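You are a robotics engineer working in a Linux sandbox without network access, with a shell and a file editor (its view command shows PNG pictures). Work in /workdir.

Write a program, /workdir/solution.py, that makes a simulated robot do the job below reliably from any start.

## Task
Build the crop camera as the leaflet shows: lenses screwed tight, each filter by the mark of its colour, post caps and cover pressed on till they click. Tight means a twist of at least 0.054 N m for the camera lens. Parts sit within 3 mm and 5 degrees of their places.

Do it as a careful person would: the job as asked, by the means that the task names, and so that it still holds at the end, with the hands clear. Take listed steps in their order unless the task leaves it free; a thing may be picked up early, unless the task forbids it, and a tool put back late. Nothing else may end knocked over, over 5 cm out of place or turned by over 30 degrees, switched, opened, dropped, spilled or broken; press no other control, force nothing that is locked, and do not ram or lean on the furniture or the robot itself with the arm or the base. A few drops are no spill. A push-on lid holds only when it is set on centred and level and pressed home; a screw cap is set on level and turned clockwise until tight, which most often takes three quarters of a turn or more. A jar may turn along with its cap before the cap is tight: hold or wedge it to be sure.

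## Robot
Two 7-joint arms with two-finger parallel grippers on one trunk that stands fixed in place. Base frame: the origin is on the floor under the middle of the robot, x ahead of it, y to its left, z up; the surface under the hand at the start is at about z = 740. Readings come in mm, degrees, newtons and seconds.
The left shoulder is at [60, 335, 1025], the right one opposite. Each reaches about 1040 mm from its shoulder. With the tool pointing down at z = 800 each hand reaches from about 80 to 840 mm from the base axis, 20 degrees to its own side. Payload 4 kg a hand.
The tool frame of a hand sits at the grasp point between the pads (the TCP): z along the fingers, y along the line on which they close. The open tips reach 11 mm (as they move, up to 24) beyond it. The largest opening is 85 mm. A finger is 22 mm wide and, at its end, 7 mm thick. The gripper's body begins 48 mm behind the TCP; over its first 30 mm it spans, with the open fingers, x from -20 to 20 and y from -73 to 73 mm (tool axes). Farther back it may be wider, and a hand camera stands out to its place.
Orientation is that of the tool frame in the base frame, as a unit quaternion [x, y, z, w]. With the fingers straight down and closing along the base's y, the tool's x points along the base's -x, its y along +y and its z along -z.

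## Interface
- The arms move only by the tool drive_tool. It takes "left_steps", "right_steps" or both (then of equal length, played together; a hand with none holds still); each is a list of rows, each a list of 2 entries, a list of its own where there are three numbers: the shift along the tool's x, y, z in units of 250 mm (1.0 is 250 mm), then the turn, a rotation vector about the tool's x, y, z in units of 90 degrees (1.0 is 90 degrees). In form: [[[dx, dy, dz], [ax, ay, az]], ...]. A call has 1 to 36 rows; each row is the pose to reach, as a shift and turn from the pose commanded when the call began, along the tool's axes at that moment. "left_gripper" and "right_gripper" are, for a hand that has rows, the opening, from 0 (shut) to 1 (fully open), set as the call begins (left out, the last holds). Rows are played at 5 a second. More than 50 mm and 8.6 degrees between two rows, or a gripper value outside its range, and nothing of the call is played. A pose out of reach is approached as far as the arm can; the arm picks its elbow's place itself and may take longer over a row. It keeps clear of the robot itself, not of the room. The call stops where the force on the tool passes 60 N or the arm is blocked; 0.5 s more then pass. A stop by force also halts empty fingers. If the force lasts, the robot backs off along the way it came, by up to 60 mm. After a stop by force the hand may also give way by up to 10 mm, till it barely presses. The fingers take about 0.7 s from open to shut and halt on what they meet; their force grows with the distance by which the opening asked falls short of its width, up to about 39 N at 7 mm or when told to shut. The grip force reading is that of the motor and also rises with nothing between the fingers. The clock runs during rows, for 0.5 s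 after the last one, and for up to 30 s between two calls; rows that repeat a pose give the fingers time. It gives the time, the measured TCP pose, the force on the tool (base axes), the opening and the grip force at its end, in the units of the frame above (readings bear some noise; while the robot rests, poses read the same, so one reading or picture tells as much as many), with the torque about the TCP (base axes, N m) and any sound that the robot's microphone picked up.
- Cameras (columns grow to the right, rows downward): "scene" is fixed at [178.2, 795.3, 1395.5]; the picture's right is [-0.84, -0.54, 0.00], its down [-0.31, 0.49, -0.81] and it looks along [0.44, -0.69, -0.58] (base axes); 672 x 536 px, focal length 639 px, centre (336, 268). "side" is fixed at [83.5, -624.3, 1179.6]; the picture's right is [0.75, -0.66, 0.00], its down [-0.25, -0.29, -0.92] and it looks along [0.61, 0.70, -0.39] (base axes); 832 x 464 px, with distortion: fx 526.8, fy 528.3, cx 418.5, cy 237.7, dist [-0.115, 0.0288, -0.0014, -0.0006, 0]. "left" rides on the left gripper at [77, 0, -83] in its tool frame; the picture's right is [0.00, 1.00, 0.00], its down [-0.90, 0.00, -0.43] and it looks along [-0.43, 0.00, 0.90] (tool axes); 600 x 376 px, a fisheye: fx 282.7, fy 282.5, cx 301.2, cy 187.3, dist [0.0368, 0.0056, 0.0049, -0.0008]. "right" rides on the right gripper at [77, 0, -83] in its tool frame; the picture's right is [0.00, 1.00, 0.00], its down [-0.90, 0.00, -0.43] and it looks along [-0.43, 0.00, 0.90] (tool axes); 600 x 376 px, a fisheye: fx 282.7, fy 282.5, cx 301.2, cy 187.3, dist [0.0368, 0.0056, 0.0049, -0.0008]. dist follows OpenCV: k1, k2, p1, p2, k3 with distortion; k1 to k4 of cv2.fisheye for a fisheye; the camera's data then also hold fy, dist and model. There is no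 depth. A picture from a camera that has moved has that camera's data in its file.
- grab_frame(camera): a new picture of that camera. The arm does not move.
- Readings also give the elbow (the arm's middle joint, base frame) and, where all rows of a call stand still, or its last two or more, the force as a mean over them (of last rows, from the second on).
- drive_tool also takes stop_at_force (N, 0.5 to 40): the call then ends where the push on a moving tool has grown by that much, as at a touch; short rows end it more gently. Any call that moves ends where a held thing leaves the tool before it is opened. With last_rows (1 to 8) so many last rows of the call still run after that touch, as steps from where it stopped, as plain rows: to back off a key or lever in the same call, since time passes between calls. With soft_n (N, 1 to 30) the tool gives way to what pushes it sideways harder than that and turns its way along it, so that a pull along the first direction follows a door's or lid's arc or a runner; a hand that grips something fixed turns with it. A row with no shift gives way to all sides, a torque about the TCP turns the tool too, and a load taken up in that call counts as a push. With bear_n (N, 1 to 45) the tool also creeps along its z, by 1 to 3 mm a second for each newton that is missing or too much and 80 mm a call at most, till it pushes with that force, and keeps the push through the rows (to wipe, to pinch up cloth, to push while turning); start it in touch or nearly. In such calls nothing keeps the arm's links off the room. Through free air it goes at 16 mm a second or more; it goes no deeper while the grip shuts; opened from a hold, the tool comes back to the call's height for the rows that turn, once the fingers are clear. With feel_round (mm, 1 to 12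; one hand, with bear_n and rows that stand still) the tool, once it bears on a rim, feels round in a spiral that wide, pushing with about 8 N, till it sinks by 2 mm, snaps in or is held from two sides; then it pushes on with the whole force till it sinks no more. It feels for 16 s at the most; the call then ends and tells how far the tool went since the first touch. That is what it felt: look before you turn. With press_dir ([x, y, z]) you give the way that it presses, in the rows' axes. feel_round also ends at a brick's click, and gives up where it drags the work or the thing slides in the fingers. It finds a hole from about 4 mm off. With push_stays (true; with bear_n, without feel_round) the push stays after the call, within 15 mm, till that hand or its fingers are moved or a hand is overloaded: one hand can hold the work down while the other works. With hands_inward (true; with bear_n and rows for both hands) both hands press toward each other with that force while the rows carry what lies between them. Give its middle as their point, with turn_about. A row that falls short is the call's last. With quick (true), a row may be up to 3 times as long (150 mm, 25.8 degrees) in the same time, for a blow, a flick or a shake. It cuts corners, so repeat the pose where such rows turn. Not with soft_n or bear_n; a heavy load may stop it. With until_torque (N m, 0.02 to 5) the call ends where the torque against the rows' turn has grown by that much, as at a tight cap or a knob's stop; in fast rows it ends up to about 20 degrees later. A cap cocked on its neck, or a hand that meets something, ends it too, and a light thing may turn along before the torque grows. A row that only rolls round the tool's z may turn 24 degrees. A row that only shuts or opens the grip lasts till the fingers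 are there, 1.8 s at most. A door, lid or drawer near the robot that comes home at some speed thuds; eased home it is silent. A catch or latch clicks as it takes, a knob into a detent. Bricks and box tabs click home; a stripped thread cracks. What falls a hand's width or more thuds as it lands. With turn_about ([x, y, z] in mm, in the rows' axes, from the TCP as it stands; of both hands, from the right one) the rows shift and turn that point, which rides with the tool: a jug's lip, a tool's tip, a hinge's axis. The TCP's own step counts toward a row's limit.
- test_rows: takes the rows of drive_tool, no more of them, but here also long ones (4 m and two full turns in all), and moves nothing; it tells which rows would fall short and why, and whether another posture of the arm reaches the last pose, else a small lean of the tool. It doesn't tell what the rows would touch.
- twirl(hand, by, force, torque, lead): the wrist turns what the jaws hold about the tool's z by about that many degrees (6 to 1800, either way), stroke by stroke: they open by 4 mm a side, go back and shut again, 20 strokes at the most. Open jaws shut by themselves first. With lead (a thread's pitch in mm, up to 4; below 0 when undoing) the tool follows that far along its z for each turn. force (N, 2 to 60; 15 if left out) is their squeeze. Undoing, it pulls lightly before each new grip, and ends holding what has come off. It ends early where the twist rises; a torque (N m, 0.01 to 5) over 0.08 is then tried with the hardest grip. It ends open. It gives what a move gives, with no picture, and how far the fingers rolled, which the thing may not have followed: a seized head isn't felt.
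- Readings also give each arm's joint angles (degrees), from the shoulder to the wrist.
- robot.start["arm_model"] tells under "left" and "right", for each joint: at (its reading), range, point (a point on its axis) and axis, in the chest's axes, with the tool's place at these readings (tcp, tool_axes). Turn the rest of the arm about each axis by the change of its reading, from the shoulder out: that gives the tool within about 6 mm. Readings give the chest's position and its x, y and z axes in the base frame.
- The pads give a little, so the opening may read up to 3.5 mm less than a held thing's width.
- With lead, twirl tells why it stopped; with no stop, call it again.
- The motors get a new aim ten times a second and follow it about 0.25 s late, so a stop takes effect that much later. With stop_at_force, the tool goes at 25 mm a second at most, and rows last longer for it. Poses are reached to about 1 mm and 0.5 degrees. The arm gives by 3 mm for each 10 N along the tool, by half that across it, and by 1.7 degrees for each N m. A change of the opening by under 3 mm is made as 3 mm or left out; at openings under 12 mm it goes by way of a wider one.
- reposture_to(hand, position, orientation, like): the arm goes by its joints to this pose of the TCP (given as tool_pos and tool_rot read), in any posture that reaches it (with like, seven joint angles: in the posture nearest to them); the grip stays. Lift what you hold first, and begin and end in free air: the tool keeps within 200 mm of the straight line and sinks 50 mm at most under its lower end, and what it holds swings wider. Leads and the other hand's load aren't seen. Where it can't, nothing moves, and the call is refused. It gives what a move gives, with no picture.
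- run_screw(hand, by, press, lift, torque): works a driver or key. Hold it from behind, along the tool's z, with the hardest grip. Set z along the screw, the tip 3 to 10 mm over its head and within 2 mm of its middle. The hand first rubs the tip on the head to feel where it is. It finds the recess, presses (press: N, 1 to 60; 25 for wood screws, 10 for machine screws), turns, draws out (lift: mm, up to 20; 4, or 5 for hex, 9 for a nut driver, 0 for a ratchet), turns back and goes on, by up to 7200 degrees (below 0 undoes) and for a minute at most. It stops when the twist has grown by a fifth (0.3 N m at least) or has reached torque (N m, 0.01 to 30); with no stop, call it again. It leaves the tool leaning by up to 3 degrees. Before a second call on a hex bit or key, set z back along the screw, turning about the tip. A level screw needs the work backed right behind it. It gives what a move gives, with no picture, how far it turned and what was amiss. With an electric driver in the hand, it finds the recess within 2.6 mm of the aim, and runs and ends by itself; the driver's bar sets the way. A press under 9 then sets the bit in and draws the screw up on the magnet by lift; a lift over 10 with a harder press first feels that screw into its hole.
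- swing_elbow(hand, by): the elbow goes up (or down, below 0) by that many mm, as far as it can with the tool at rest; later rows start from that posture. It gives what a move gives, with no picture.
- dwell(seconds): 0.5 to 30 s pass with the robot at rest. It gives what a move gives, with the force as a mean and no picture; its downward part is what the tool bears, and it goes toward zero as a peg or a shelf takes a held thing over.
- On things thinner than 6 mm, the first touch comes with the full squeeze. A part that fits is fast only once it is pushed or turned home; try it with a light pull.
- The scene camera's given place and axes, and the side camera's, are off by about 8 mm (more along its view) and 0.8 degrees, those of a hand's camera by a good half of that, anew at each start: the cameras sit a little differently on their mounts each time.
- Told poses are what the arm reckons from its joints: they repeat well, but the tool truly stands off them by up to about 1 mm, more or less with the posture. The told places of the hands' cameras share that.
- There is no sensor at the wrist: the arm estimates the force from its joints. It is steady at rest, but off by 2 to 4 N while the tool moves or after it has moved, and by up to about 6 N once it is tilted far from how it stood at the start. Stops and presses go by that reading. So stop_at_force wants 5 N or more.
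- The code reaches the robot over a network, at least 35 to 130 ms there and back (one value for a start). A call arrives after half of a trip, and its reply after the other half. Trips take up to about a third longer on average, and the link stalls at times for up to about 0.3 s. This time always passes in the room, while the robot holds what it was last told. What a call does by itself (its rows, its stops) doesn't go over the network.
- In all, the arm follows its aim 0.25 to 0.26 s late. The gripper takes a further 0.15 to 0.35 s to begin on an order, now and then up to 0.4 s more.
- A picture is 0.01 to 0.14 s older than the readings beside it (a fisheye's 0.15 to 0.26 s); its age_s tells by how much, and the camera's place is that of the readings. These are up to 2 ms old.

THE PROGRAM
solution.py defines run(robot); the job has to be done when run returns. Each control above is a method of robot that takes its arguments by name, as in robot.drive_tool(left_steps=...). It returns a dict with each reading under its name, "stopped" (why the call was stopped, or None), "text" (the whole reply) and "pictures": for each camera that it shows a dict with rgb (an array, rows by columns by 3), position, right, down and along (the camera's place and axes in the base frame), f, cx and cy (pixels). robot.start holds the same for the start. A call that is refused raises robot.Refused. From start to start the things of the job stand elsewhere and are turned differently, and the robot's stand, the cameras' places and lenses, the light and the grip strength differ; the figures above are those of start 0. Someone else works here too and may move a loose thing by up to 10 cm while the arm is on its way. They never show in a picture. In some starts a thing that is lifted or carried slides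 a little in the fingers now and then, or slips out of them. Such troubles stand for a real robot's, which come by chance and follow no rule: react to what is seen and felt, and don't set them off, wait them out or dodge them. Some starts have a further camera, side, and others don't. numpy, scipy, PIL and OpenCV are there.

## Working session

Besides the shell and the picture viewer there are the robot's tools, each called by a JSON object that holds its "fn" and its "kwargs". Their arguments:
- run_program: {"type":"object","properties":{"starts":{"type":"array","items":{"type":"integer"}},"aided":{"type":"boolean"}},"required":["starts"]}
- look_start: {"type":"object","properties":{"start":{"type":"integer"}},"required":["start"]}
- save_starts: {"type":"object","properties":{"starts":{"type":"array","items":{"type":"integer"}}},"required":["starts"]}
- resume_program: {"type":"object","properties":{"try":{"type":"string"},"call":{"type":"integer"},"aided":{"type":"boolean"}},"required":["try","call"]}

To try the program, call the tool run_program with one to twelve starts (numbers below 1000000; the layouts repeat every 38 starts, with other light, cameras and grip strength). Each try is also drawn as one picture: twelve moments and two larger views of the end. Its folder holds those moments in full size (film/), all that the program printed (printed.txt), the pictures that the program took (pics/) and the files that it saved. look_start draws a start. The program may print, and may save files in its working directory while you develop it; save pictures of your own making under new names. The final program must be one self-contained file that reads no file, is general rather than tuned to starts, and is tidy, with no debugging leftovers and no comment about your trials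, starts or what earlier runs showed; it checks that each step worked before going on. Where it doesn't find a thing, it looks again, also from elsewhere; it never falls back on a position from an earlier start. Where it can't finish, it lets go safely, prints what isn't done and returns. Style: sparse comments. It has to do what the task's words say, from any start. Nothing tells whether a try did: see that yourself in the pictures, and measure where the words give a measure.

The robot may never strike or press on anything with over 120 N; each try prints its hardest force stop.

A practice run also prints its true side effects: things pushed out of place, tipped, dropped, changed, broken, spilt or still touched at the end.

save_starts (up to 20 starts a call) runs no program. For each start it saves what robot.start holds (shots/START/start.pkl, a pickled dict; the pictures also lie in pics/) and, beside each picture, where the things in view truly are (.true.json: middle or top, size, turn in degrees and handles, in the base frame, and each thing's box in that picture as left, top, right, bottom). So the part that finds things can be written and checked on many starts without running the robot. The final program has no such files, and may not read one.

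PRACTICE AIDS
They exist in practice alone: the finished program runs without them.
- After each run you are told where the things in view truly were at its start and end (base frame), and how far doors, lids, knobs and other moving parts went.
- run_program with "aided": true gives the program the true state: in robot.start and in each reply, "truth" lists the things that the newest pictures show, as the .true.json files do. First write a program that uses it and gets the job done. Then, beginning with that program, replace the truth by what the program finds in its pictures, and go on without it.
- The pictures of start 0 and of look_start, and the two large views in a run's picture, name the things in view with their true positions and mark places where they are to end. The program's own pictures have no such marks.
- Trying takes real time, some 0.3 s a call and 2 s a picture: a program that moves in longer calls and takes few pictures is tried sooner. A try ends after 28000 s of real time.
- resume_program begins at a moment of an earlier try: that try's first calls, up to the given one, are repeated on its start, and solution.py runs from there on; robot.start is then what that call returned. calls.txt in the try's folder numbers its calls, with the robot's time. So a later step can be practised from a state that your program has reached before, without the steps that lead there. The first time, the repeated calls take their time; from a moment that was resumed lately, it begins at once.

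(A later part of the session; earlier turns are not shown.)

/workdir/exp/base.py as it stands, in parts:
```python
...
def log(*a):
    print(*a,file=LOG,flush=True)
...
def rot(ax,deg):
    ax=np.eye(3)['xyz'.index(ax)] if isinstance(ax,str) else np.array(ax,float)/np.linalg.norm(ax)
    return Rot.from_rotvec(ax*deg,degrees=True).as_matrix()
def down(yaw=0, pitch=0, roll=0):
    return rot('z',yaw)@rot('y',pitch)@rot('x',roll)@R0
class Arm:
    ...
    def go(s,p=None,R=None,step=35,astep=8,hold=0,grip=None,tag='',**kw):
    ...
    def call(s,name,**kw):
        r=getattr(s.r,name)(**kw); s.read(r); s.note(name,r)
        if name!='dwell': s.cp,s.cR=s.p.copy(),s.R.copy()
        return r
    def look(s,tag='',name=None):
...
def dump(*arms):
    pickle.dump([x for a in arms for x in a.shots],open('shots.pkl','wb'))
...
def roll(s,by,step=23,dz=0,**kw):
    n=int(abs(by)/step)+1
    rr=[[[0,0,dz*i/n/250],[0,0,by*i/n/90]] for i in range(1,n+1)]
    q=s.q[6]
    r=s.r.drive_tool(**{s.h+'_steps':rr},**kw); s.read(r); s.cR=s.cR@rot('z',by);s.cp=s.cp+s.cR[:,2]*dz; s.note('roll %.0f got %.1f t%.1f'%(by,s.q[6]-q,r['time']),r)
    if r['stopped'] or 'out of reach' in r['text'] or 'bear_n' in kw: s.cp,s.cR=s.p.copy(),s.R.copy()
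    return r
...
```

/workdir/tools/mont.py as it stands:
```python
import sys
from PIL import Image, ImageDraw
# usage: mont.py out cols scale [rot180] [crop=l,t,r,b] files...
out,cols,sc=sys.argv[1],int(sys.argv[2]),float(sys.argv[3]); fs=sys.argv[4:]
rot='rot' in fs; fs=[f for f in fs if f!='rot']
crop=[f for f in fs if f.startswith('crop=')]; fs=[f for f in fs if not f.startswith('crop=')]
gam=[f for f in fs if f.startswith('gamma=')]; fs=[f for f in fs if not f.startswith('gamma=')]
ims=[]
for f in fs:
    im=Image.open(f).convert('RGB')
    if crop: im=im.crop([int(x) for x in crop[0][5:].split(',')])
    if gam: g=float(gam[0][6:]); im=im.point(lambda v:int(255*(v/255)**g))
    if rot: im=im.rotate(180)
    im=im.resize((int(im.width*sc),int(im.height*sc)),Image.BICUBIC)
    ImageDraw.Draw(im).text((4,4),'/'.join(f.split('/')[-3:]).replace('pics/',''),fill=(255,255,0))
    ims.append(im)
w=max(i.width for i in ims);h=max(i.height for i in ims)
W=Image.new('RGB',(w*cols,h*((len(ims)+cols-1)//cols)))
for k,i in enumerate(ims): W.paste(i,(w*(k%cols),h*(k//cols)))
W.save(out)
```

```bash
cd /workdir; cat $(ls -d runs/* | tail -1)/log.txt | grep -v "r  p " | sed -e 's/ e [-0-9.,]* / /' | cut -c1-300
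```

```text
#3 r roll -60 got 54.0 t176.1 p 609.2,93.0,823.2 F 1.0,0.0,-0.5 T -0.03,0.15,0.22 op 24.4 0.1  
#6 r roll 8 got -7.8 t179.9 p 609.7,93.0,810.6 F -0.1,-0.7,1.1 T -0.06,0.08,0.43 op 17.7 17.9  
#7 r roll 232 got -206.3 t184.3 p 610.1,93.1,810.0 F 0.8,0.1,0.8 T -0.12,0.23,0.27 op 17.7 17.1  
   look 0 tw [([610.0, 93.0, 785.0], 30.0, 0, [773.0, 796.0])]
#11 r roll -233 got 206.3 t191.5 p 610.6,93.1,820.8 F 0.1,-0.7,-0.9 T -0.05,0.03,0.29 op 22.8 0.1  
#14 r roll 8 got -8.4 t195.1 p 609.7,93.1,810.5 F 0.5,-1.2,0.8 T 0.09,0.11,0.25 op 17.9 17.4  
#15 r roll 232 got -7.8 t196.1 p 609.9,93.0,810.3 F 0.9,0.7,0.8 T 0.01,0.03,0.17 op 17.9 17.3 STOP ['stopped in row 2 (right hand): the torque grew by the amount asked; the commanded pose is now the measured one']
   look 1 tw [([610.0, 93.0, 784.0], 12.0, 0, [773.0, 796.0])]
#19 r roll -27 got 25.3 t199.9 p 610.2,92.8,819.9 F 0.3,0.6,-2.1 T -0.22,0.29,0.25 op 22.8 0.1  
#22 r roll 8 got -7.6 t203.7 p 609.6,92.7,809.7 F 1.0,-0.9,0.6 T 0.09,0.19,0.31 op 17.9 19.0  
#23 r roll 232 got -202.4 t208.0 p 609.4,93.0,808.9 F 0.7,1.3,0.5 T -0.35,0.25,0.28 op 17.9 18.6  
   look 2 tw [([609.0, 93.0, 784.0], 131.0, 0, [772.0, 795.0])]
#27 r roll -228 got 201.2 t214.9 p 610.3,92.8,819.5 F -0.3,-0.1,1.2 T -0.06,-0.06,0.38 op 22.8 0.1  
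#30 r roll 8 got -7.5 t218.6 p 609.7,92.3,809.6 F 1.4,-0.3,-0.7 T -0.08,0.25,0.21 op 17.7 17.5  
#31 r roll 232 got -13.7 t219.7 p 609.6,93.0,809.6 F 1.5,-0.8,0.6 T -0.04,0.07,0.11 op 17.7 17.3 STOP ['stopped in row 2 (right hand): the torque grew by the amount asked; the commanded pose is now the measured one']
   look 3 tw [([609.0, 94.0, 784.0], 106.0, 0, [772.0, 795.0])]
#35 r roll -33 got 26.2 t223.3 p 610.1,92.4,819.3 F -0.1,0.7,-0.1 T -0.18,0.11,0.21 op 22.8 0.0  
#38 r roll 10 got -9.3 t227.5 p 609.7,92.7,809.6 F 1.0,-2.0,1.7 T 0.10,0.19,0.29 op 17.9 17.1  
#39 r roll 10 got -9.7 t228.8 p 609.6,92.7,809.6 F -1.6,-1.3,0.3 T -0.02,-0.25,0.15 op 17.9 16.9  
   look 4 tw [([609.0, 93.0, 784.0], 86.0, 0, [772.0, 795.0])]
#41 r roll 10 got -9.5 t230.1 p 609.6,92.7,809.6 F 0.4,0.2,-0.3 T -0.27,0.08,0.17 op 17.9 16.3  
#42 r roll 10 got -9.5 t231.3 p 609.5,92.6,809.6 F 0.6,-0.2,-0.7 T -0.31,0.26,0.24 op 17.9 16.8  
   look 5 tw [([609.0, 93.0, 784.0], 67.0, 0, [772.0, 795.0])]
#44 r roll 10 got -9.6 t232.6 p 609.5,92.3,809.5 F -0.4,-0.3,0.4 T -0.17,0.14,0.26 op 17.9 16.9  
#45 r roll 10 got -10.7 t233.8 p 609.4,92.6,809.5 F 0.7,0.1,0.4 T -0.19,0.18,0.32 op 17.9 17.1  
   look 6 tw [([609.0, 93.0, 784.0], 47.0, 0, [772.0, 795.0])]
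#47 r roll 10 got -9.4 t235.2 p 609.4,92.4,809.5 F 0.8,-0.4,-0.7 T -0.14,0.18,0.23 op 17.9 16.9  
#48 r roll 10 got -9.7 t236.4 p 610.0,92.6,809.4 F -0.3,-0.8,-0.5 T -0.01,-0.05,0.18 op 17.9 17.2  
   look 7 tw [([610.0, 93.0, 784.0], 26.0, 0, [772.0, 795.0])]
#50 r roll 10 got -9.5 t237.7 p 610.0,92.7,809.4 F 1.0,0.0,-0.8 T -0.14,0.27,0.32 op 17.9 17.2  
#51 r roll 10 got -9.6 t238.9 p 609.9,92.7,809.4 F 0.1,1.8,0.0 T -0.50,-0.07,0.39 op 17.9 16.8  
   look 8 tw [([610.0, 93.0, 783.0], 6.0, 0, [772.0, 795.0])]
#53 r roll 10 got -9.4 t240.3 p 609.8,92.8,809.4 F 0.9,-0.3,0.3 T -0.17,0.11,0.24 op 17.9 16.8  
#54 r roll 10 got -9.5 t241.5 p 609.7,92.8,809.3 F 0.7,-0.7,-0.4 T 0.02,-0.01,0.23 op 17.9 16.6  
   look 9 tw [([610.0, 93.0, 783.0], -13.0, 0, [772.0, 795.0])]
#56 r roll 10 got -9.6 t242.8 p 609.7,92.5,809.3 F -0.2,-0.6,0.1 T 0.00,-0.16,0.31 op 17.9 16.7  
#57 r roll 10 got -9.6 t244.0 p 609.7,92.6,809.3 F 0.8,0.3,-0.4 T -0.09,0.00,0.33 op 17.9 16.7  
   look 10 tw [([610.0, 93.0, 783.0], -33.0, 0, [772.0, 795.0])]
#59 r roll 10 got -9.6 t245.3 p 609.7,92.7,809.2 F 0.6,-1.2,-1.9 T 0.13,-0.07,0.07 op 17.9 16.6  
#60 r roll 10 got -10.0 t246.6 p 609.4,93.2,809.1 F 0.3,1.9,0.2 T -0.27,-0.10,0.26 op 17.9 16.9  
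   look 11 tw [([610.0, 93.0, 783.0], -53.0, 0, [772.0, 795.0])]
#62 r twirl p 609.6,93.1,809.0 F 0.3,-1.3,-1.3 T 0.01,0.07,0.24 op 26.5 0.0  ['fingers rolled: 30.0', 'strokes: 1']
   look 12 tw 0.07 [([610.0, 93.0, 783.0], -83.0, 0, [772.0, 795.0])]
  q7 -86.4 252.2
#64 r twirl p 609.9,93.1,809.0 F -0.4,-0.4,-0.1 T 0.01,-0.02,0.25 op 26.5 0.1  ['fingers rolled: 30.0', 'strokes: 1']
   look 13 tw 0.12 [([610.0, 93.0, 783.0], -113.0, 0, [772.0, 795.0])]
  q7 -113.3 258.1
#66 r twirl p 609.6,93.1,808.9 F 1.4,-1.3,0.0 T 0.09,0.20,0.30 op 26.5 0.1  ['fingers rolled: 30.0', 'strokes: 1']
   look 14 tw 0.25 [([610.0, 93.0, 783.0], -143.0, 0, [772.0, 795.0])]
  q7 -140.3 263.8
#68 r twirl p 609.9,92.7,809.1 F 1.2,0.2,-0.4 T -0.08,0.16,0.28 op 26.5 0.0  ['fingers rolled: 30.0', 'strokes: 1']
   look 15 tw 0.5 [([610.0, 93.0, 783.0], -173.0, 0, [771.0, 794.0])]
  q7 -124.9 275.7
```

```bash
cd /workdir; cat > exp/e4.py <<'E'
def run(robot):
    L,R=Arm(robot,'left'),Arm(robot,'right')
    try:
        R.go(grip=24,hold=3)
        R.go([610.3,93.2,824],hold=1); R.roll(-60)
        R.go([610.3,93.2,811],hold=1)
        for k in range(4):
            R.go(grip=15.5)
            r=R.roll(255,dz=0.7)
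            R.go(grip=23); R.go(R.cp+[0,0,10]); R.roll(-255); R.go(R.cp-[0,0,10])
        R.look('tw','lens')
        for tq in(0.07,0.07,0.08,0.12,0.17,0.25,0.35,0.5):
            r=R.call('twirl',hand='right',by=90,force=15,torque=tq,lead=1); t=R.look('tw %g'%tq,'lens')
            log('  q7',R.q[6],r['time'])
    finally: dump(L,R)
E
cat exp/base.py exp/e4.py > solution.py
```

```text
(no output)
```

{"fn": "resume_program", "kwargs": {"try": "006_start0", "call": 112, "aided": true}}

```text
start 0: the program ran to its end; ended at 323 s after 45 calls; force stops 0; side effects: none; picture: runs/010_start0/film.png
truly, at the start (base frame, mm): four-sensor board middle [489.0, 300.0, 745.0], turned -79.0 degrees; lens mount middle [703.0, 432.0, 751.0], turned -140.0 degrees; band filter middle [383.0, -147.0, 746.0], turned -127.0 degrees; band filter middle [513.0, 54.0, 746.0], turned 7.0 degrees; band filter middle [413.0, -228.0, 746.0], turned -161.0 degrees; band filter middle [468.0, -50.0, 746.0], turned -84.0 degrees; camera lens middle [616.0, 3.0, 751.0], turned -66.0 degrees; camera lens middle [659.0, -113.0, 749.0], turned -122.0 degrees; camera lens middle [610.0, -148.0, 754.0], turned -90.0 degrees; camera lens middle [534.0, -74.0, 749.0], turned -120.0 degrees; post cap middle [536.0, 161.0, 747.0], turned 108.0 degrees; post cap middle [468.0, 145.0, 747.0], turned 137.0 degrees; camera cover middle [836.0, -173.0, 762.0], turned 107.0 degrees; camera back middle [610.0, 150.0, 767.0], turned -90.0 degrees
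truly, at the end (base frame, mm): four-sensor board middle [610.0, 150.0, 770.0], turned -90.0 degrees; lens mount middle [610.0, 150.0, 772.0], turned -91.0 degrees; band filter middle [383.0, -147.0, 746.0], turned -127.0 degrees; band filter middle [513.0, 54.0, 746.0], turned 7.0 degrees; band filter middle [413.0, -228.0, 746.0], turned -161.0 degrees; band filter middle [468.0, -50.0, 746.0], turned -84.0 degrees; camera lens middle [616.0, 3.0, 751.0], turned -66.0 degrees; camera lens middle [659.0, -113.0, 749.0], turned -122.0 degrees; camera lens middle [609.0, 93.0, 782.0], turned -91.0 degrees; camera lens middle [534.0, -74.0, 749.0], turned -120.0 degrees; post cap middle [610.0, 236.0, 784.0], turned 111.0 degrees; post cap middle [610.0, 64.0, 784.0], turned 137.0 degrees; camera cover middle [836.0, -173.0, 762.0], turned 107.0 degrees; camera back middle [610.0, 150.0, 767.0], turned -90.0 degrees; camera leaflet middle [903.0, 208.0, 873.0], turned -92.0 degrees
```

```bash
cd /workdir; cat $(ls -d runs/* | tail -1)/log.txt | grep -v "r  p " | sed -e 's/ e [-0-9.,]* / /' | cut -c1-300
```

```text
#3 r roll -60 got 54.0 t176.1 p 609.2,93.0,823.2 F 1.0,0.0,-0.5 T -0.03,0.15,0.22 op 24.4 0.1  
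#6 r roll 255 got -225.9 t183.0 p 609.9,93.0,809.9 F -0.7,-0.5,-0.1 T -0.10,-0.08,0.17 op 17.7 17.7  
#9 r roll -255 got 226.0 t189.8 p 610.1,93.7,820.2 F 0.3,-1.0,-1.0 T 0.04,-0.05,0.25 op 22.8 0.1  
#12 r roll 255 got -226.3 t196.7 p 610.0,92.9,809.2 F 1.0,-0.4,-0.7 T 0.00,0.06,0.12 op 17.9 17.2  
#15 r roll -255 got 229.9 t204.1 p 610.3,92.9,819.2 F 0.4,-0.7,0.8 T -0.01,0.21,0.08 op 22.8 0.1  
#18 r roll 255 got -230.2 t211.0 p 609.7,92.9,808.6 F -0.5,-0.7,-0.4 T -0.10,-0.12,0.27 op 17.7 18.0  
#21 r roll -255 got 229.0 t217.8 p 610.4,92.7,818.7 F 2.1,-0.3,-0.5 T -0.12,0.37,0.22 op 22.8 0.0  
#24 r roll 255 got -227.9 t224.8 p 609.6,93.3,807.6 F 0.9,0.3,-0.3 T -0.09,0.25,0.06 op 17.7 17.0  
#27 r roll -255 got 227.4 t231.6 p 610.6,93.1,818.0 F 0.8,-1.1,-0.2 T 0.05,0.23,0.17 op 22.8 0.0  
   look 0 tw [([610.0, 93.0, 782.0], -30.0, 0, [771.0, 794.0])]
#30 r twirl p 609.6,92.8,808.5 F 0.6,0.9,-1.1 T -0.22,0.07,0.27 op 26.5 0.1 STOP ['fingers rolled: 42.0', 'strokes: 2', 'stopped: the twist at the wrist rose to the torque asked for']
   look 1 tw 0.07 [([610.0, 93.0, 782.0], -82.0, 0, [771.0, 794.0])]
  q7 89.2 245.8
#32 r twirl p 609.8,92.7,808.4 F -0.6,0.4,-0.2 T -0.18,0.08,0.33 op 26.5 0.1 STOP ['fingers rolled: 2.0', 'strokes: 2', 'stopped: the twist at the wrist rose to the torque asked for']
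   look 2 tw 0.07 [([610.0, 92.0, 782.0], -87.0, 0, [771.0, 794.0])]
  q7 85.9 257.8
#34 r twirl p 610.0,92.3,808.5 F 0.2,0.2,0.0 T -0.33,0.03,0.12 op 27.1 0.2 STOP ['fingers rolled: 2.0', 'strokes: 2', 'stopped: the twist at the wrist rose to the torque asked for']
   look 3 tw 0.08 [([610.0, 92.0, 782.0], -88.0, 0, [771.0, 794.0])]
  q7 81.2 269.4
#36 r twirl p 609.4,93.2,808.6 F -0.5,0.8,-0.4 T -0.36,0.00,0.21 op 26.5 0.1 STOP ['fingers rolled: 3.0', 'strokes: 2', 'stopped: the twist at the wrist rose to the torque asked for']
   look 4 tw 0.12 [([610.0, 93.0, 782.0], -88.0, 0, [771.0, 794.0])]
  q7 73.7 280.9
#38 r twirl p 609.7,93.2,808.8 F 0.8,-1.0,-0.1 T 0.05,-0.08,0.28 op 26.5 0.1 STOP ['fingers rolled: 2.0', 'strokes: 2', 'stopped: the twist at the wrist rose to the torque asked for']
   look 5 tw 0.17 [([610.0, 93.0, 782.0], -88.0, 0, [771.0, 794.0])]
  q7 66.8 292.8
#40 r twirl p 610.0,92.6,808.8 F -0.3,-0.4,-0.2 T -0.14,0.03,0.27 op 27.1 0.0 STOP ['fingers rolled: 11.0', 'strokes: 2', 'stopped: the twist at the wrist rose to the torque asked for']
   look 6 tw 0.25 [([610.0, 93.0, 782.0], -88.0, 0, [771.0, 794.0])]
  q7 47.4 305.0
#42 r twirl p 608.6,93.5,808.7 F -0.5,-1.0,-1.1 T 0.03,0.02,0.15 op 26.5 0.0  ['fingers rolled: 90.0', 'strokes: 2']
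   look 7 tw 0.35 [([609.0, 94.0, 782.0], -91.0, 0, [771.0, 794.0])]
  q7 -34.8 314.4
#44 r twirl p 609.2,94.4,808.7 F 1.3,1.1,-0.8 T -0.20,0.15,0.13 op 26.5 0.1  ['fingers rolled: 90.0', 'strokes: 2']
   look 8 tw 0.5 [([609.0, 93.0, 782.0], -91.0, 0, [771.0, 794.0])]
  q7 -118.5 322.7
```

```bash
cd /workdir; cat > exp/e5.py <<'E'
def run(robot):
    L,R=Arm(robot,'left'),Arm(robot,'right')
    try:
        R.go(grip=24,hold=3)
        R.go([610.3,93.2,850])
        al=12;sa,ca=np.sin(np.radians(al)),np.cos(np.radians(al))
        h=24*ca+11*sa+1.5-9; a=11*ca+24*sa-6
        g=np.array([-a*ca+h*sa,0,a*sa+h*ca]);log('g',g)
        Rp=down(-120,-al);c=np.array([534,-74,749.])
        R.go(c-Rp@g+[0,0,70],Rp,grip=32);R.go(c-Rp@g,hold=1);R.look('pre','lens')
        R.go(grip=0,hold=4);R.go(R.cp+[0,0,90]);t=R.look('lifted','lens')
        Rq=down(-180+25,90-al);c=np.array([610,131,785.5])
        R.go(c-Rq@g+[-40,0,70],down(-180+25,30));log(R.q)
        R.go(c-Rq@g+[0,0,40],Rq);log(R.q)
        R.go(c-Rq@g+[0,0,10],hold=2);t=R.look('over','lens')
        R.go(R.cp+[610-t['centre'][0],131-t['centre'][1],0],hold=2);t=R.look('over','lens')
        R.go(R.cp-[0,0,16],step=0.7,stop_at_force=5,tag='lower'); R.look('down','lens');robot.grab_frame(camera='side')
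        R.go(grip=24,hold=3);R.look('rel','lens');R.go(R.cp+[0,0,40]);R.look('up','lens')
        R.go([500,50,880],down(-135,20));R.go([468,-50,830],down(-90),grip=42);R.go([468,-50,765.5],hold=1);R.look('pre','filter')
        R.go(grip=0,hold=4);R.go([468,-50,840]);R.go([610,93,840]);R.go([610,93,828],hold=2);t=R.look('over','filter')
        R.go(R.cp+[610-t['centre'][0],93-t['centre'][1],0],hold=2)
        R.go(R.cp-[0,0,24],step=0.7,stop_at_force=5,tag='lower'); R.look('down','filter')
        for k in range(7):
            R.go(R.cp-[0,0,2.5],step=0.7,hold=1,tag='press')
        R.look('pressed','filter');R.go(R.p);R.go(R.cp+[0,0,3],step=1,hold=2,tag='pull');R.look('pulled','filter');R.go(R.cp-[0,0,6],hold=2)
        R.go(grip=34,hold=3);R.go(R.cp+[0,0,50]);R.look('placed','filter')
    finally: dump(L,R)
E
cat exp/base.py exp/e5.py > solution.py
```

```text
(no output)
```

{"fn": "resume_program", "kwargs": {"try": "006_start0", "call": 112, "aided": true}}

```text
start 0: the program ran to its end; ended at 236 s after 48 calls; force stops 0; side effects: none; picture: runs/011_start0/film.png
truly, at the start (base frame, mm): four-sensor board middle [489.0, 300.0, 745.0], turned -79.0 degrees; lens mount middle [703.0, 432.0, 751.0], turned -140.0 degrees; band filter middle [383.0, -147.0, 746.0], turned -127.0 degrees; band filter middle [513.0, 54.0, 746.0], turned 7.0 degrees; band filter middle [413.0, -228.0, 746.0], turned -161.0 degrees; band filter middle [468.0, -50.0, 746.0], turned -84.0 degrees; camera lens middle [616.0, 3.0, 751.0], turned -66.0 degrees; camera lens middle [659.0, -113.0, 749.0], turned -122.0 degrees; camera lens middle [610.0, -148.0, 754.0], turned -90.0 degrees; camera lens middle [534.0, -74.0, 749.0], turned -120.0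 degrees; post cap middle [536.0, 161.0, 747.0], turned 108.0 degrees; post cap middle [468.0, 145.0, 747.0], turned 137.0 degrees; camera cover middle [836.0, -173.0, 762.0], turned 107.0 degrees; camera back middle [610.0, 150.0, 767.0], turned -90.0 degrees
truly, at the end (base frame, mm): four-sensor board middle [611.0, 150.0, 770.0], turned -90.0 degrees; lens mount middle [610.0, 150.0, 772.0], turned -90.0 degrees; band filter middle [383.0, -147.0, 746.0], turned -127.0 degrees; band filter middle [513.0, 54.0, 746.0], turned 7.0 degrees; band filter middle [413.0, -228.0, 746.0], turned -161.0 degrees; band filter middle [611.0, 94.0, 794.0], turned -83.0 degrees; camera lens middle [616.0, 3.0, 751.0], turned -66.0 degrees; camera lens middle [659.0, -113.0, 749.0], turned -122.0 degrees; camera lens middle [610.0, 93.0, 785.0], turned -90.0 degrees; camera lens middle [610.0, 131.0, 785.0], turned -155.0 degrees; post cap middle [610.0, 236.0, 784.0], turned 111.0 degrees; post cap middle [610.0, 64.0, 784.0], turned 137.0 degrees; camera cover middle [836.0, -173.0, 762.0], turned 107.0 degrees; camera back middle [610.0, 150.0, 767.0], turned -90.0 degrees; camera leaflet middle [903.0, 208.0, 873.0], turned -92.0 degrees
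```

```bash
cd /workdir; D=$(ls -d runs/* | tail -1); cat $D/log.txt | sed -e 's/ T [-0-9.,]* / /' | cut -c1-300; ls $D/pics | grep png | tr '\n' ' '
```

```text
#1 r  p 610.3,93.2,810.1 e 0.0,0.0,0.0 F -0.4,0.0,-0.6 op 24.4 0.1  
#2 r  p 609.5,93.0,849.5 e -0.8,-0.2,-0.5 F 1.0,0.1,0.5 op 24.4 0.1  
g [-5.74  0.   19.89]
#3 r  p 538.2,-65.7,837.9 e -0.7,-0.1,0.6 F 0.0,0.0,-0.4 op 32.4 0.1  
#4 r  p 538.1,-65.7,766.8 e -0.8,-0.1,-0.5 F 1.4,-1.6,0.5 op 32.4 0.0  
   look 0 pre [([534.0, -74.0, 749.0], -120.0, 90, [740.0, 758.0])]
#6 r  p 538.1,-65.7,767.0 e -0.8,-0.1,-0.3 F 1.4,-1.7,0.7 op 17.9 39.1  
#7 r  p 537.7,-66.0,856.7 e -1.2,-0.4,-0.6 F 1.3,-0.8,-1.2 op 17.9 38.8  
   look 1 lifted [([533.0, -74.0, 839.0], 21.0, 90, [830.0, 848.0])]
#9 r  p 553.2,123.6,864.6 e -0.2,0.3,-0.6 F 2.1,-1.7,0.4 op 17.9 39.5  
[ 51.4  42.4   6.2  88.   18.4  22.8 -38.2]
#10 r  p 593.5,122.9,834.3 e 0.1,-0.4,-0.9 F 1.0,-1.0,1.9 op 17.9 38.2  
[ 88.1  81.1  55.9 110.6 -20.7 -47.4 -53.3]
#11 r  p 593.5,124.5,805.9 e 0.1,1.2,0.7 F 2.4,-2.2,1.7 op 17.9 38.9  
   look 2 over [([610.0, 132.0, 797.0], -155.0, 0, [785.0, 808.0])]
#13 r  p 593.6,122.5,805.2 e 0.2,0.2,-0.0 F 1.0,-1.1,0.6 op 17.9 38.9  
   look 3 over [([610.0, 130.0, 796.0], -155.0, 0, [784.0, 807.0])]
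#15 r lower p 593.4,122.4,794.5 e -0.0,0.1,5.3 F 2.4,-2.5,2.5 op 17.9 39.1 STOP ['stopped in row 21 (right hand): force']
   look 4 down [([610.0, 130.0, 785.0], -155.0, 0, [774.0, 797.0])]
#17 r  p 593.4,122.4,794.5 e 0.0,0.0,0.0 F 2.7,-1.8,1.7 op 24.4 0.0  
   look 5 rel [([610.0, 130.0, 785.0], -155.0, 0, [774.0, 797.0])]
#19 r  p 592.9,122.2,834.6 e -0.5,-0.2,0.1 F 2.1,-2.7,1.0 op 24.4 0.1  
   look 6 up [([610.0, 130.0, 785.0], -155.0, 0, [774.0, 797.0])]
#21 r  p 500.1,50.7,881.5 e 0.1,0.7,1.5 F 1.2,-0.7,-0.1 op 24.4 0.1  
#22 r  p 467.8,-49.1,829.9 e -0.2,0.9,-0.1 F 0.9,-1.1,0.4 op 42.3 0.1  
#23 r  p 467.6,-50.2,766.4 e -0.4,-0.2,0.9 F 0.4,-0.8,0.8 op 42.3 0.0  
   look 7 pre [([468.0, -50.0, 746.0], -84.0, 0, [740.0, 752.0])]
#25 r  p 467.5,-50.2,766.3 e -0.5,-0.2,0.8 F 0.4,-0.8,0.7 op 24.8 38.8  
#26 r  p 467.5,-49.0,840.9 e -0.5,1.0,0.9 F 1.0,0.0,-0.7 op 24.8 38.9  
#27 r  p 610.2,93.0,839.6 e 0.2,0.0,-0.4 F -0.7,0.1,-0.7 op 24.8 38.8  
#28 r  p 610.1,92.6,827.6 e 0.1,-0.4,-0.4 F 0.5,0.4,-0.4 op 24.8 39.1  
   look 8 over [([610.0, 93.0, 807.0], -84.0, 0, [801.0, 813.0])]
#30 r  p 610.1,92.7,827.8 e 0.1,-0.3,-0.2 F 0.5,0.4,-0.4 op 24.8 39.0  
#31 r lower p 610.2,92.4,822.3 e 0.2,-0.6,18.3 F 1.0,0.2,1.2 op 24.8 38.8 STOP ['stopped in row 14 (right hand): force']
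   look 9 down [([610.0, 93.0, 802.0], -84.0, 0, [796.0, 808.0])]
#33 r press p 610.2,92.7,822.2 e 0.0,0.3,2.4 F 1.1,-0.2,2.8 op 24.8 39.0  
#34 r press p 610.3,92.6,822.0 e 0.1,0.2,4.7 F -0.1,-1.3,6.7 op 24.8 38.6  
#35 r press p 610.1,93.0,814.6 e -0.1,0.6,-0.2 F 2.3,0.3,1.7 op 24.8 38.7  
#36 r press p 610.4,93.2,814.2 e 0.2,0.8,1.9 F 0.9,-1.1,4.4 op 24.8 38.9  
#37 r press p 610.5,93.2,814.2 e 0.3,0.8,4.4 F 0.0,-1.9,7.0 op 24.8 38.8  
#38 r press p 610.6,93.3,813.9 e 0.4,0.9,6.6 F -1.4,-3.1,10.9 op 24.8 38.8  
#39 r press p 610.6,93.2,813.9 e 0.4,0.8,9.1 F -0.1,-2.2,12.5 op 24.8 39.5  
   look 10 pressed [([611.0, 94.0, 794.0], -84.0, 0, [788.0, 800.0])]
#41 r  p 610.5,93.4,814.0 e -0.1,0.2,0.1 F 1.9,-1.3,2.4 op 24.8 38.8  
#42 r pull p 610.4,93.3,816.5 e -0.2,0.1,-0.4 F 0.8,0.3,-0.1 op 24.8 38.2  
   look 11 pulled [([610.0, 94.0, 796.0], -83.0, 0, [790.0, 802.0])]
#44 r  p 610.6,93.5,813.7 e 0.0,0.3,2.8 F -1.4,-1.1,3.4 op 24.8 39.5  
#45 r  p 610.6,93.5,813.7 e 0.0,0.3,2.8 F -0.2,0.1,-0.6 op 34.0 0.1  
#46 r  p 610.1,93.7,860.5 e -0.5,0.5,-0.4 F 0.7,-1.3,-0.3 op 33.6 0.0  
   look 12 placed [([611.0, 94.0, 794.0], -83.0, 0, [788.0, 800.0])]
145_right.png 148_right.png 153_right.png 155_right.png 157_right.png 158_side.png 161_right.png 163_right.png 167_right.png 173_right.png 176_right.png 185_right.png 189_right.png 193_right.png 
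```

```bash
cd /workdir; P=runs/011_start0/pics; Q=runs/006_start0/pics; ls $Q | grep png | tr '\n' ' '; python3 tools/mont.py v/a.png 3 1 gamma=0.7 $P/145_right.png $P/148_right.png $P/153_right.png $P/157_right.png $P/176_right.png $P/193_right.png $(ls $Q/*left.png | sed -n '2p;5p') $(ls $Q/*right.png | tail -2 | head -1)
```

```text
049_left.png 051_left.png 054_left.png 057_left.png 066_left.png 070_left.png 085_left.png 090_left.png 098_left.png 102_left.png 118_left.png 122_left.png 127_right.png 130_right.png 134_right.png 136_right.png 139_right.png 
```

View /workdir/v/a.png

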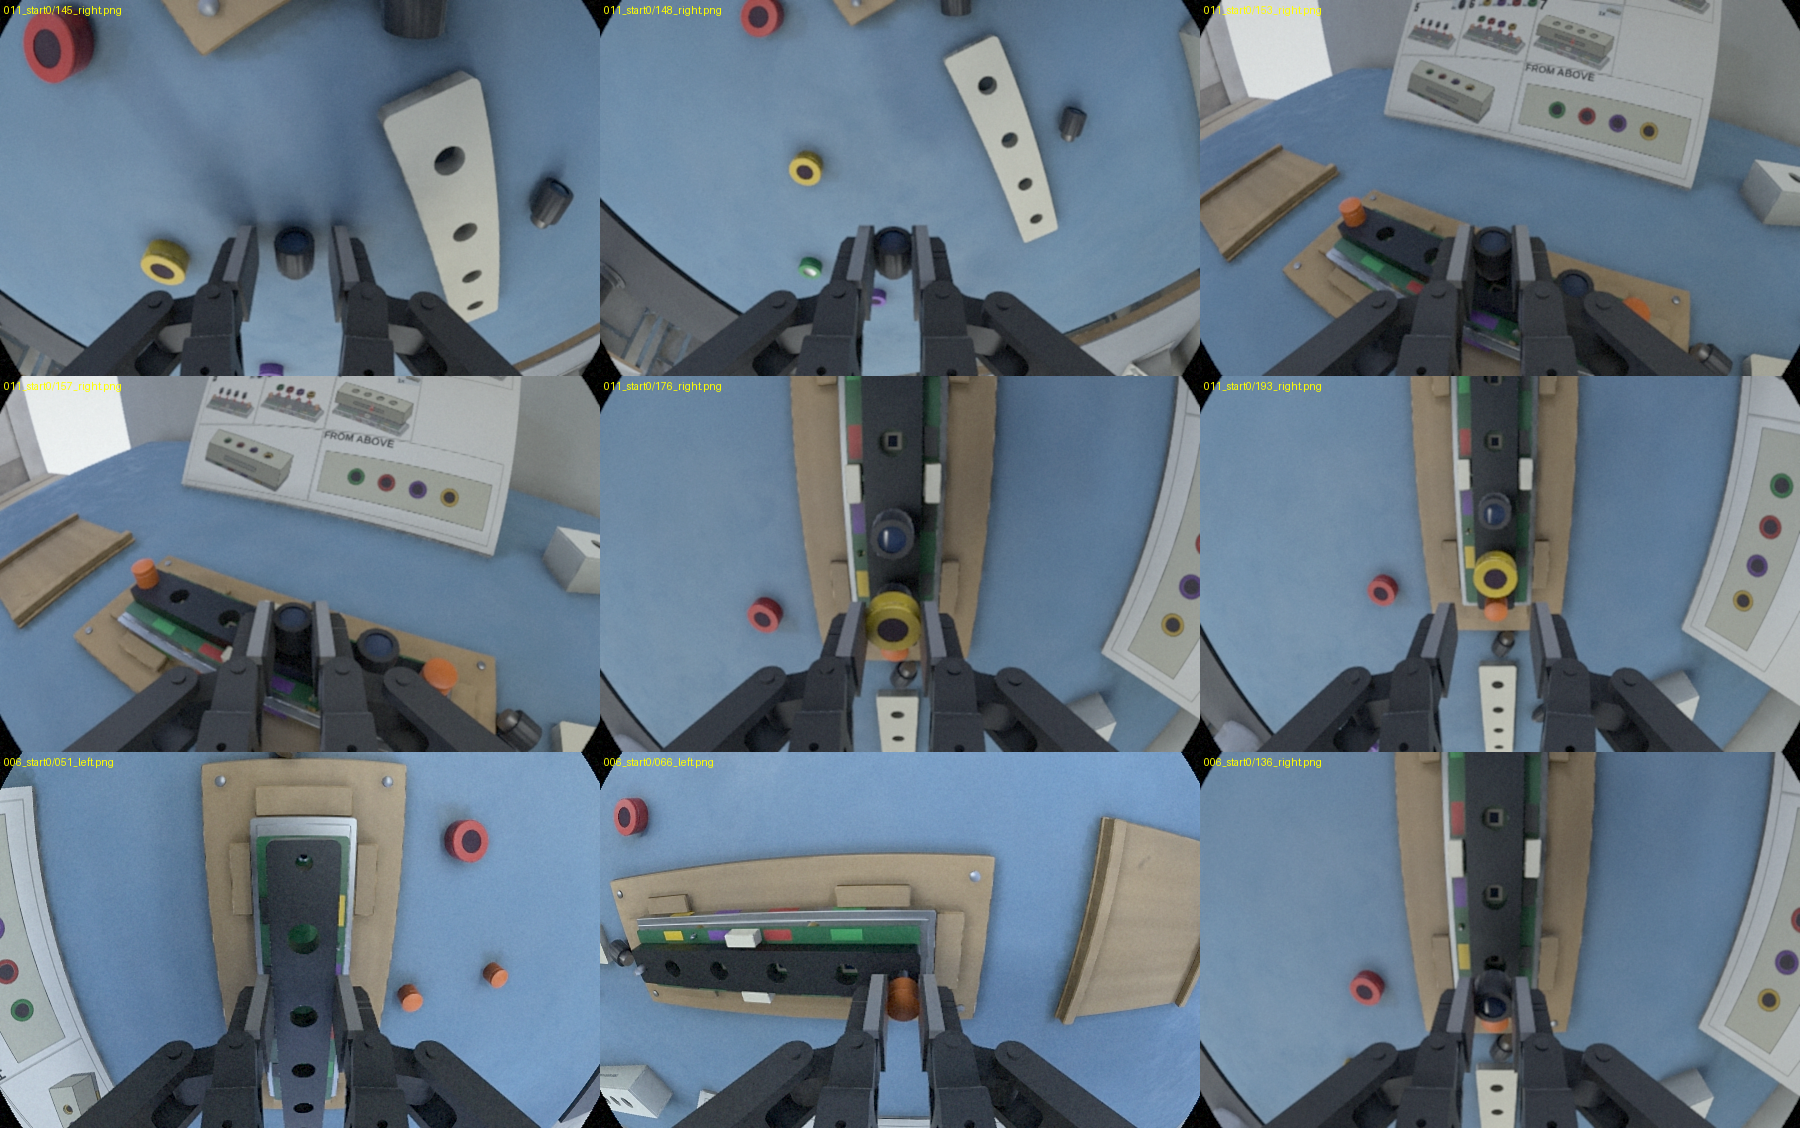

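```bash
cd /workdir; cat > exp/e6.py <<'E'
def run(robot):
    L,R=Arm(robot,'left'),Arm(robot,'right')
    try:
        R.go(grip=24,hold=3)
        R.go([610.3,93.2,860])
        Rp=down(-73,12,18);c=np.array([836,-173,768.]);g=np.array([0,0,10.])
        R.go([740,-173,880],down(-73,12,18),grip=85)
        R.go(c-Rp@g+[0,0,70],Rp);R.go(c-Rp@g,hold=1,step=15);R.look('pre','cover');log(R.q)
        R.go(R.cp+[0,0,6],grip=0,step=1.5,hold=2);R.look('grip','cover')
        R.go(R.cp+[-30,0,90]);t=R.look('lifted','cover')
        Rq=down(-90,12);c=np.array([610,150,785.])
        R.go(c-Rq@g+[0,0,60],Rq,hold=2);t=R.look('over','cover');log(R.q)
        R.go(R.cp+[610-t['centre'][0],150-t['centre'][1],-12],rot('z',((-90-t['yaw'])+90)%180-90)@R.cR,hold=2);t=R.look('over','cover')
        R.go(R.cp-[0,0,55],step=2,stop_at_force=5,tag='lower'); R.look('down','cover');robot.grab_frame(camera='side')
        for k in range(4):
            R.go(R.cp-[0,0,2.5],step=0.7,hold=1,tag='press')
        R.look('pressed','cover');R.go(R.p)
        R.go(grip=75,hold=3);R.go(R.cp+[0,0,50]);R.go(grip=0,hold=3);R.look('placed','cover')
        R.go([610,150-5,830],hold=1);R.go(R.cp-[0,0,15],step=1,stop_at_force=5,tag='lower')
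        for k in range(12):
            r=R.go(R.cp-[0,0,2.5],step=0.9,hold=1,tag='press')
            if 'heard' in r['text']: break
        R.look('pressed','cover');R.go([580,100,900]);R.look('end','cover');robot.grab_frame(camera='side')
    finally: dump(L,R)
E
cat exp/base.py exp/e6.py > solution.py
```

```text
(no output)
```

{"fn": "resume_program", "kwargs": {"try": "006_start0", "call": 112, "aided": true}}

```text
start 0: the program ran to its end; ended at 221 s after 40 calls; force stops 0; side effects: none; picture: runs/012_start0/film.png
truly, at the start (base frame, mm): four-sensor board middle [489.0, 300.0, 745.0], turned -79.0 degrees; lens mount middle [703.0, 432.0, 751.0], turned -140.0 degrees; band filter middle [383.0, -147.0, 746.0], turned -127.0 degrees; band filter middle [513.0, 54.0, 746.0], turned 7.0 degrees; band filter middle [413.0, -228.0, 746.0], turned -161.0 degrees; band filter middle [468.0, -50.0, 746.0], turned -84.0 degrees; camera lens middle [616.0, 3.0, 751.0], turned -66.0 degrees; camera lens middle [659.0, -113.0, 749.0], turned -122.0 degrees; camera lens middle [610.0, -148.0, 754.0], turned -90.0 degrees; camera lens middle [534.0, -74.0, 749.0], turned -120.0 degrees; post cap middle [536.0, 161.0, 747.0], turned 108.0 degrees; post cap middle [468.0, 145.0, 747.0], turned 137.0 degrees; camera cover middle [836.0, -173.0, 762.0], turned 107.0 degrees; camera back middle [610.0, 150.0, 767.0], turned -90.0 degrees
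truly, at the end (base frame, mm): four-sensor board middle [610.0, 149.0, 770.0], turned -90.0 degrees; lens mount middle [609.0, 149.0, 772.0], turned -90.0 degrees; band filter middle [383.0, -147.0, 746.0], turned -127.0 degrees; band filter middle [513.0, 54.0, 746.0], turned 7.0 degrees; band filter middle [413.0, -228.0, 746.0], turned -161.0 degrees; band filter middle [468.0, -50.0, 746.0], turned -84.0 degrees; camera lens middle [616.0, 3.0, 751.0], turned -66.0 degrees; camera lens middle [659.0, -113.0, 749.0], turned -122.0 degrees; camera lens middle [609.0, 92.0, 785.0], turned -90.0 degrees; camera lens middle [534.0, -74.0, 749.0], turned -120.0 degrees; post cap middle [610.0, 235.0, 784.0], turned 111.0 degrees; camera cover middle [610.0, 149.0, 779.0], turned 90.0 degrees; camera back middle [610.0, 149.0, 767.0], turned -90.0 degrees; camera leaflet middle [903.0, 208.0, 873.0], turned -92.0 degrees
```

```bash
cd /workdir; D=$(ls -d runs/* | tail -1); cat $D/log.txt | sed -e 's/ T [-0-9.,]* / /' | cut -c1-300; python3 tools/mont.py v/a.png 3 1 gamma=0.8 $(ls $D/pics/*right.png | sed -n '1p;3p;5p;6p;8p;10p')
```

```text
#1 r  p 610.3,93.2,810.1 e 0.0,0.0,0.0 F -0.4,0.0,-0.6 op 24.4 0.1  
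#2 r  p 609.7,93.2,859.8 e -0.6,0.0,-0.2 F 0.7,-0.1,-0.2 op 24.4 0.1  
#3 r  p 738.6,-173.2,879.8 e -1.4,-0.2,-0.2 F 0.2,0.6,0.7 op 85.1 0.1  
#4 r  p 832.2,-176.5,847.4 e -1.4,-0.7,0.1 F 1.3,-1.6,0.5 op 85.1 0.0  
#5 r  p 832.4,-176.8,778.4 e -1.2,-1.0,1.1 F 0.7,0.0,0.2 op 85.1 0.0  
   look 0 pre [([836.0, -173.0, 762.0], 107.0, 0, [740.0, 783.0])]
[ -2.5  75.3 -34.1  33.6  20.2  59.1  94.2]
#7 r  p 832.5,-176.7,784.2 e -1.1,-0.9,0.9 F 1.4,-0.3,0.1 op 59.1 38.3  
   look 1 grip [([836.0, -173.0, 762.0], 106.0, 2, [740.0, 785.0])]
#9 r  p 802.0,-176.6,874.1 e -1.6,-0.8,0.8 F 0.7,0.2,0.8 op 58.9 36.5  
   look 2 lifted [([806.0, -172.0, 852.0], 106.0, 3, [830.0, 875.0])]
#11 r  p 609.0,147.9,854.6 e -1.0,-0.0,-0.2 F 0.3,-0.4,0.4 op 58.9 36.7  
   look 3 over [([607.0, 151.0, 832.0], 92.0, 15, [804.0, 860.0])]
[ 30.2  65.9 -27.   35.6  16.4  73.2  45.9]
#13 r  p 612.6,146.8,842.9 e -0.4,-0.1,0.1 F 1.3,0.4,-0.4 op 58.9 36.1  
   look 4 over [([610.0, 150.0, 820.0], 91.0, 15, [792.0, 848.0])]
#15 r lower p 613.3,146.7,825.9 e 0.3,-0.2,38.1 F -0.2,-0.6,0.9 op 58.9 36.0 STOP ['stopped in row 12 (right hand): force']
   look 5 down [([611.0, 150.0, 803.0], 91.0, 15, [776.0, 831.0])]
#17 r press p 613.0,146.7,825.9 e -0.3,0.0,2.5 F 0.5,-1.1,3.2 op 58.9 36.4  
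#18 r press p 613.1,147.0,825.8 e -0.2,0.3,4.9 F 0.9,-0.7,5.8 op 58.9 36.6  
#19 r press p 613.1,147.1,825.7 e -0.2,0.4,7.3 F 0.0,-1.4,8.5 op 58.9 35.9  
#20 r press p 612.8,146.6,816.4 e -0.5,-0.1,0.5 F 0.0,0.9,-0.4 op 54.1 38.3  
   look 6 pressed [([613.0, 149.0, 799.0], 88.0, 0, [778.0, 821.0])]
#22 r  p 612.7,146.6,816.0 e -0.1,0.0,-0.4 F 0.0,0.9,-0.4 op 54.1 37.5  
#23 r  p 612.0,146.5,816.3 e -0.8,-0.1,-0.1 F 1.6,0.5,-1.2 op 75.2 0.2  
#24 r  p 612.3,146.4,866.8 e -0.5,-0.2,0.4 F -0.6,-0.8,0.1 op 75.2 0.1  
#25 r  p 612.3,146.5,866.6 e -0.5,-0.1,0.2 F -0.2,-0.1,0.2 op 0.0 20.0  
   look 7 placed [([610.0, 148.0, 781.0], 91.0, 1, [758.0, 803.0])]
#27 r  p 609.2,144.5,830.1 e -0.8,-0.5,0.1 F 1.2,-1.5,-0.3 op 0.0 20.4  
#28 r lower p 609.4,145.2,826.8 e -0.6,0.2,11.8 F 1.7,-0.3,0.1 op 0.0 20.9 STOP ['stopped in row 8 (right hand): force']
#29 r press p 609.5,145.5,826.6 e 0.1,0.3,2.3 F 1.4,0.2,3.5 op 0.0 28.2  
#30 r press p 609.7,145.7,826.5 e 0.3,0.5,4.7 F 0.2,-0.8,6.3 op 0.0 28.6  
#31 r press p 610.2,145.8,826.3 e 0.8,0.6,7.0 F 0.4,-0.8,8.2 op 0.0 28.6  
#32 r press p 610.3,145.9,826.2 e 0.9,0.7,9.4 F -1.1,-2.1,11.9 op 0.0 29.1  
#33 r press p 610.4,146.0,826.1 e 1.0,0.8,11.8 F -1.9,-2.9,14.2 op 0.0 29.3  
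#34 r press p 610.4,146.1,826.0 e 1.0,0.9,14.2 F -2.9,-3.6,16.6 op 0.0 29.3  
#35 r press p 609.9,145.8,825.0 e 0.5,0.6,15.7 F -3.4,-4.3,18.2 op 0.0 29.0  ['heard: snap']
   look 8 pressed [([610.0, 150.0, 779.0], 90.0, 0, [757.0, 800.0])]
#37 r  p 579.8,99.5,900.2 e -0.2,-0.5,0.2 F 0.9,0.2,0.5 op 0.0 20.2  
   look 9 end [([610.0, 149.0, 779.0], 90.0, 0, [757.0, 800.0])]
```

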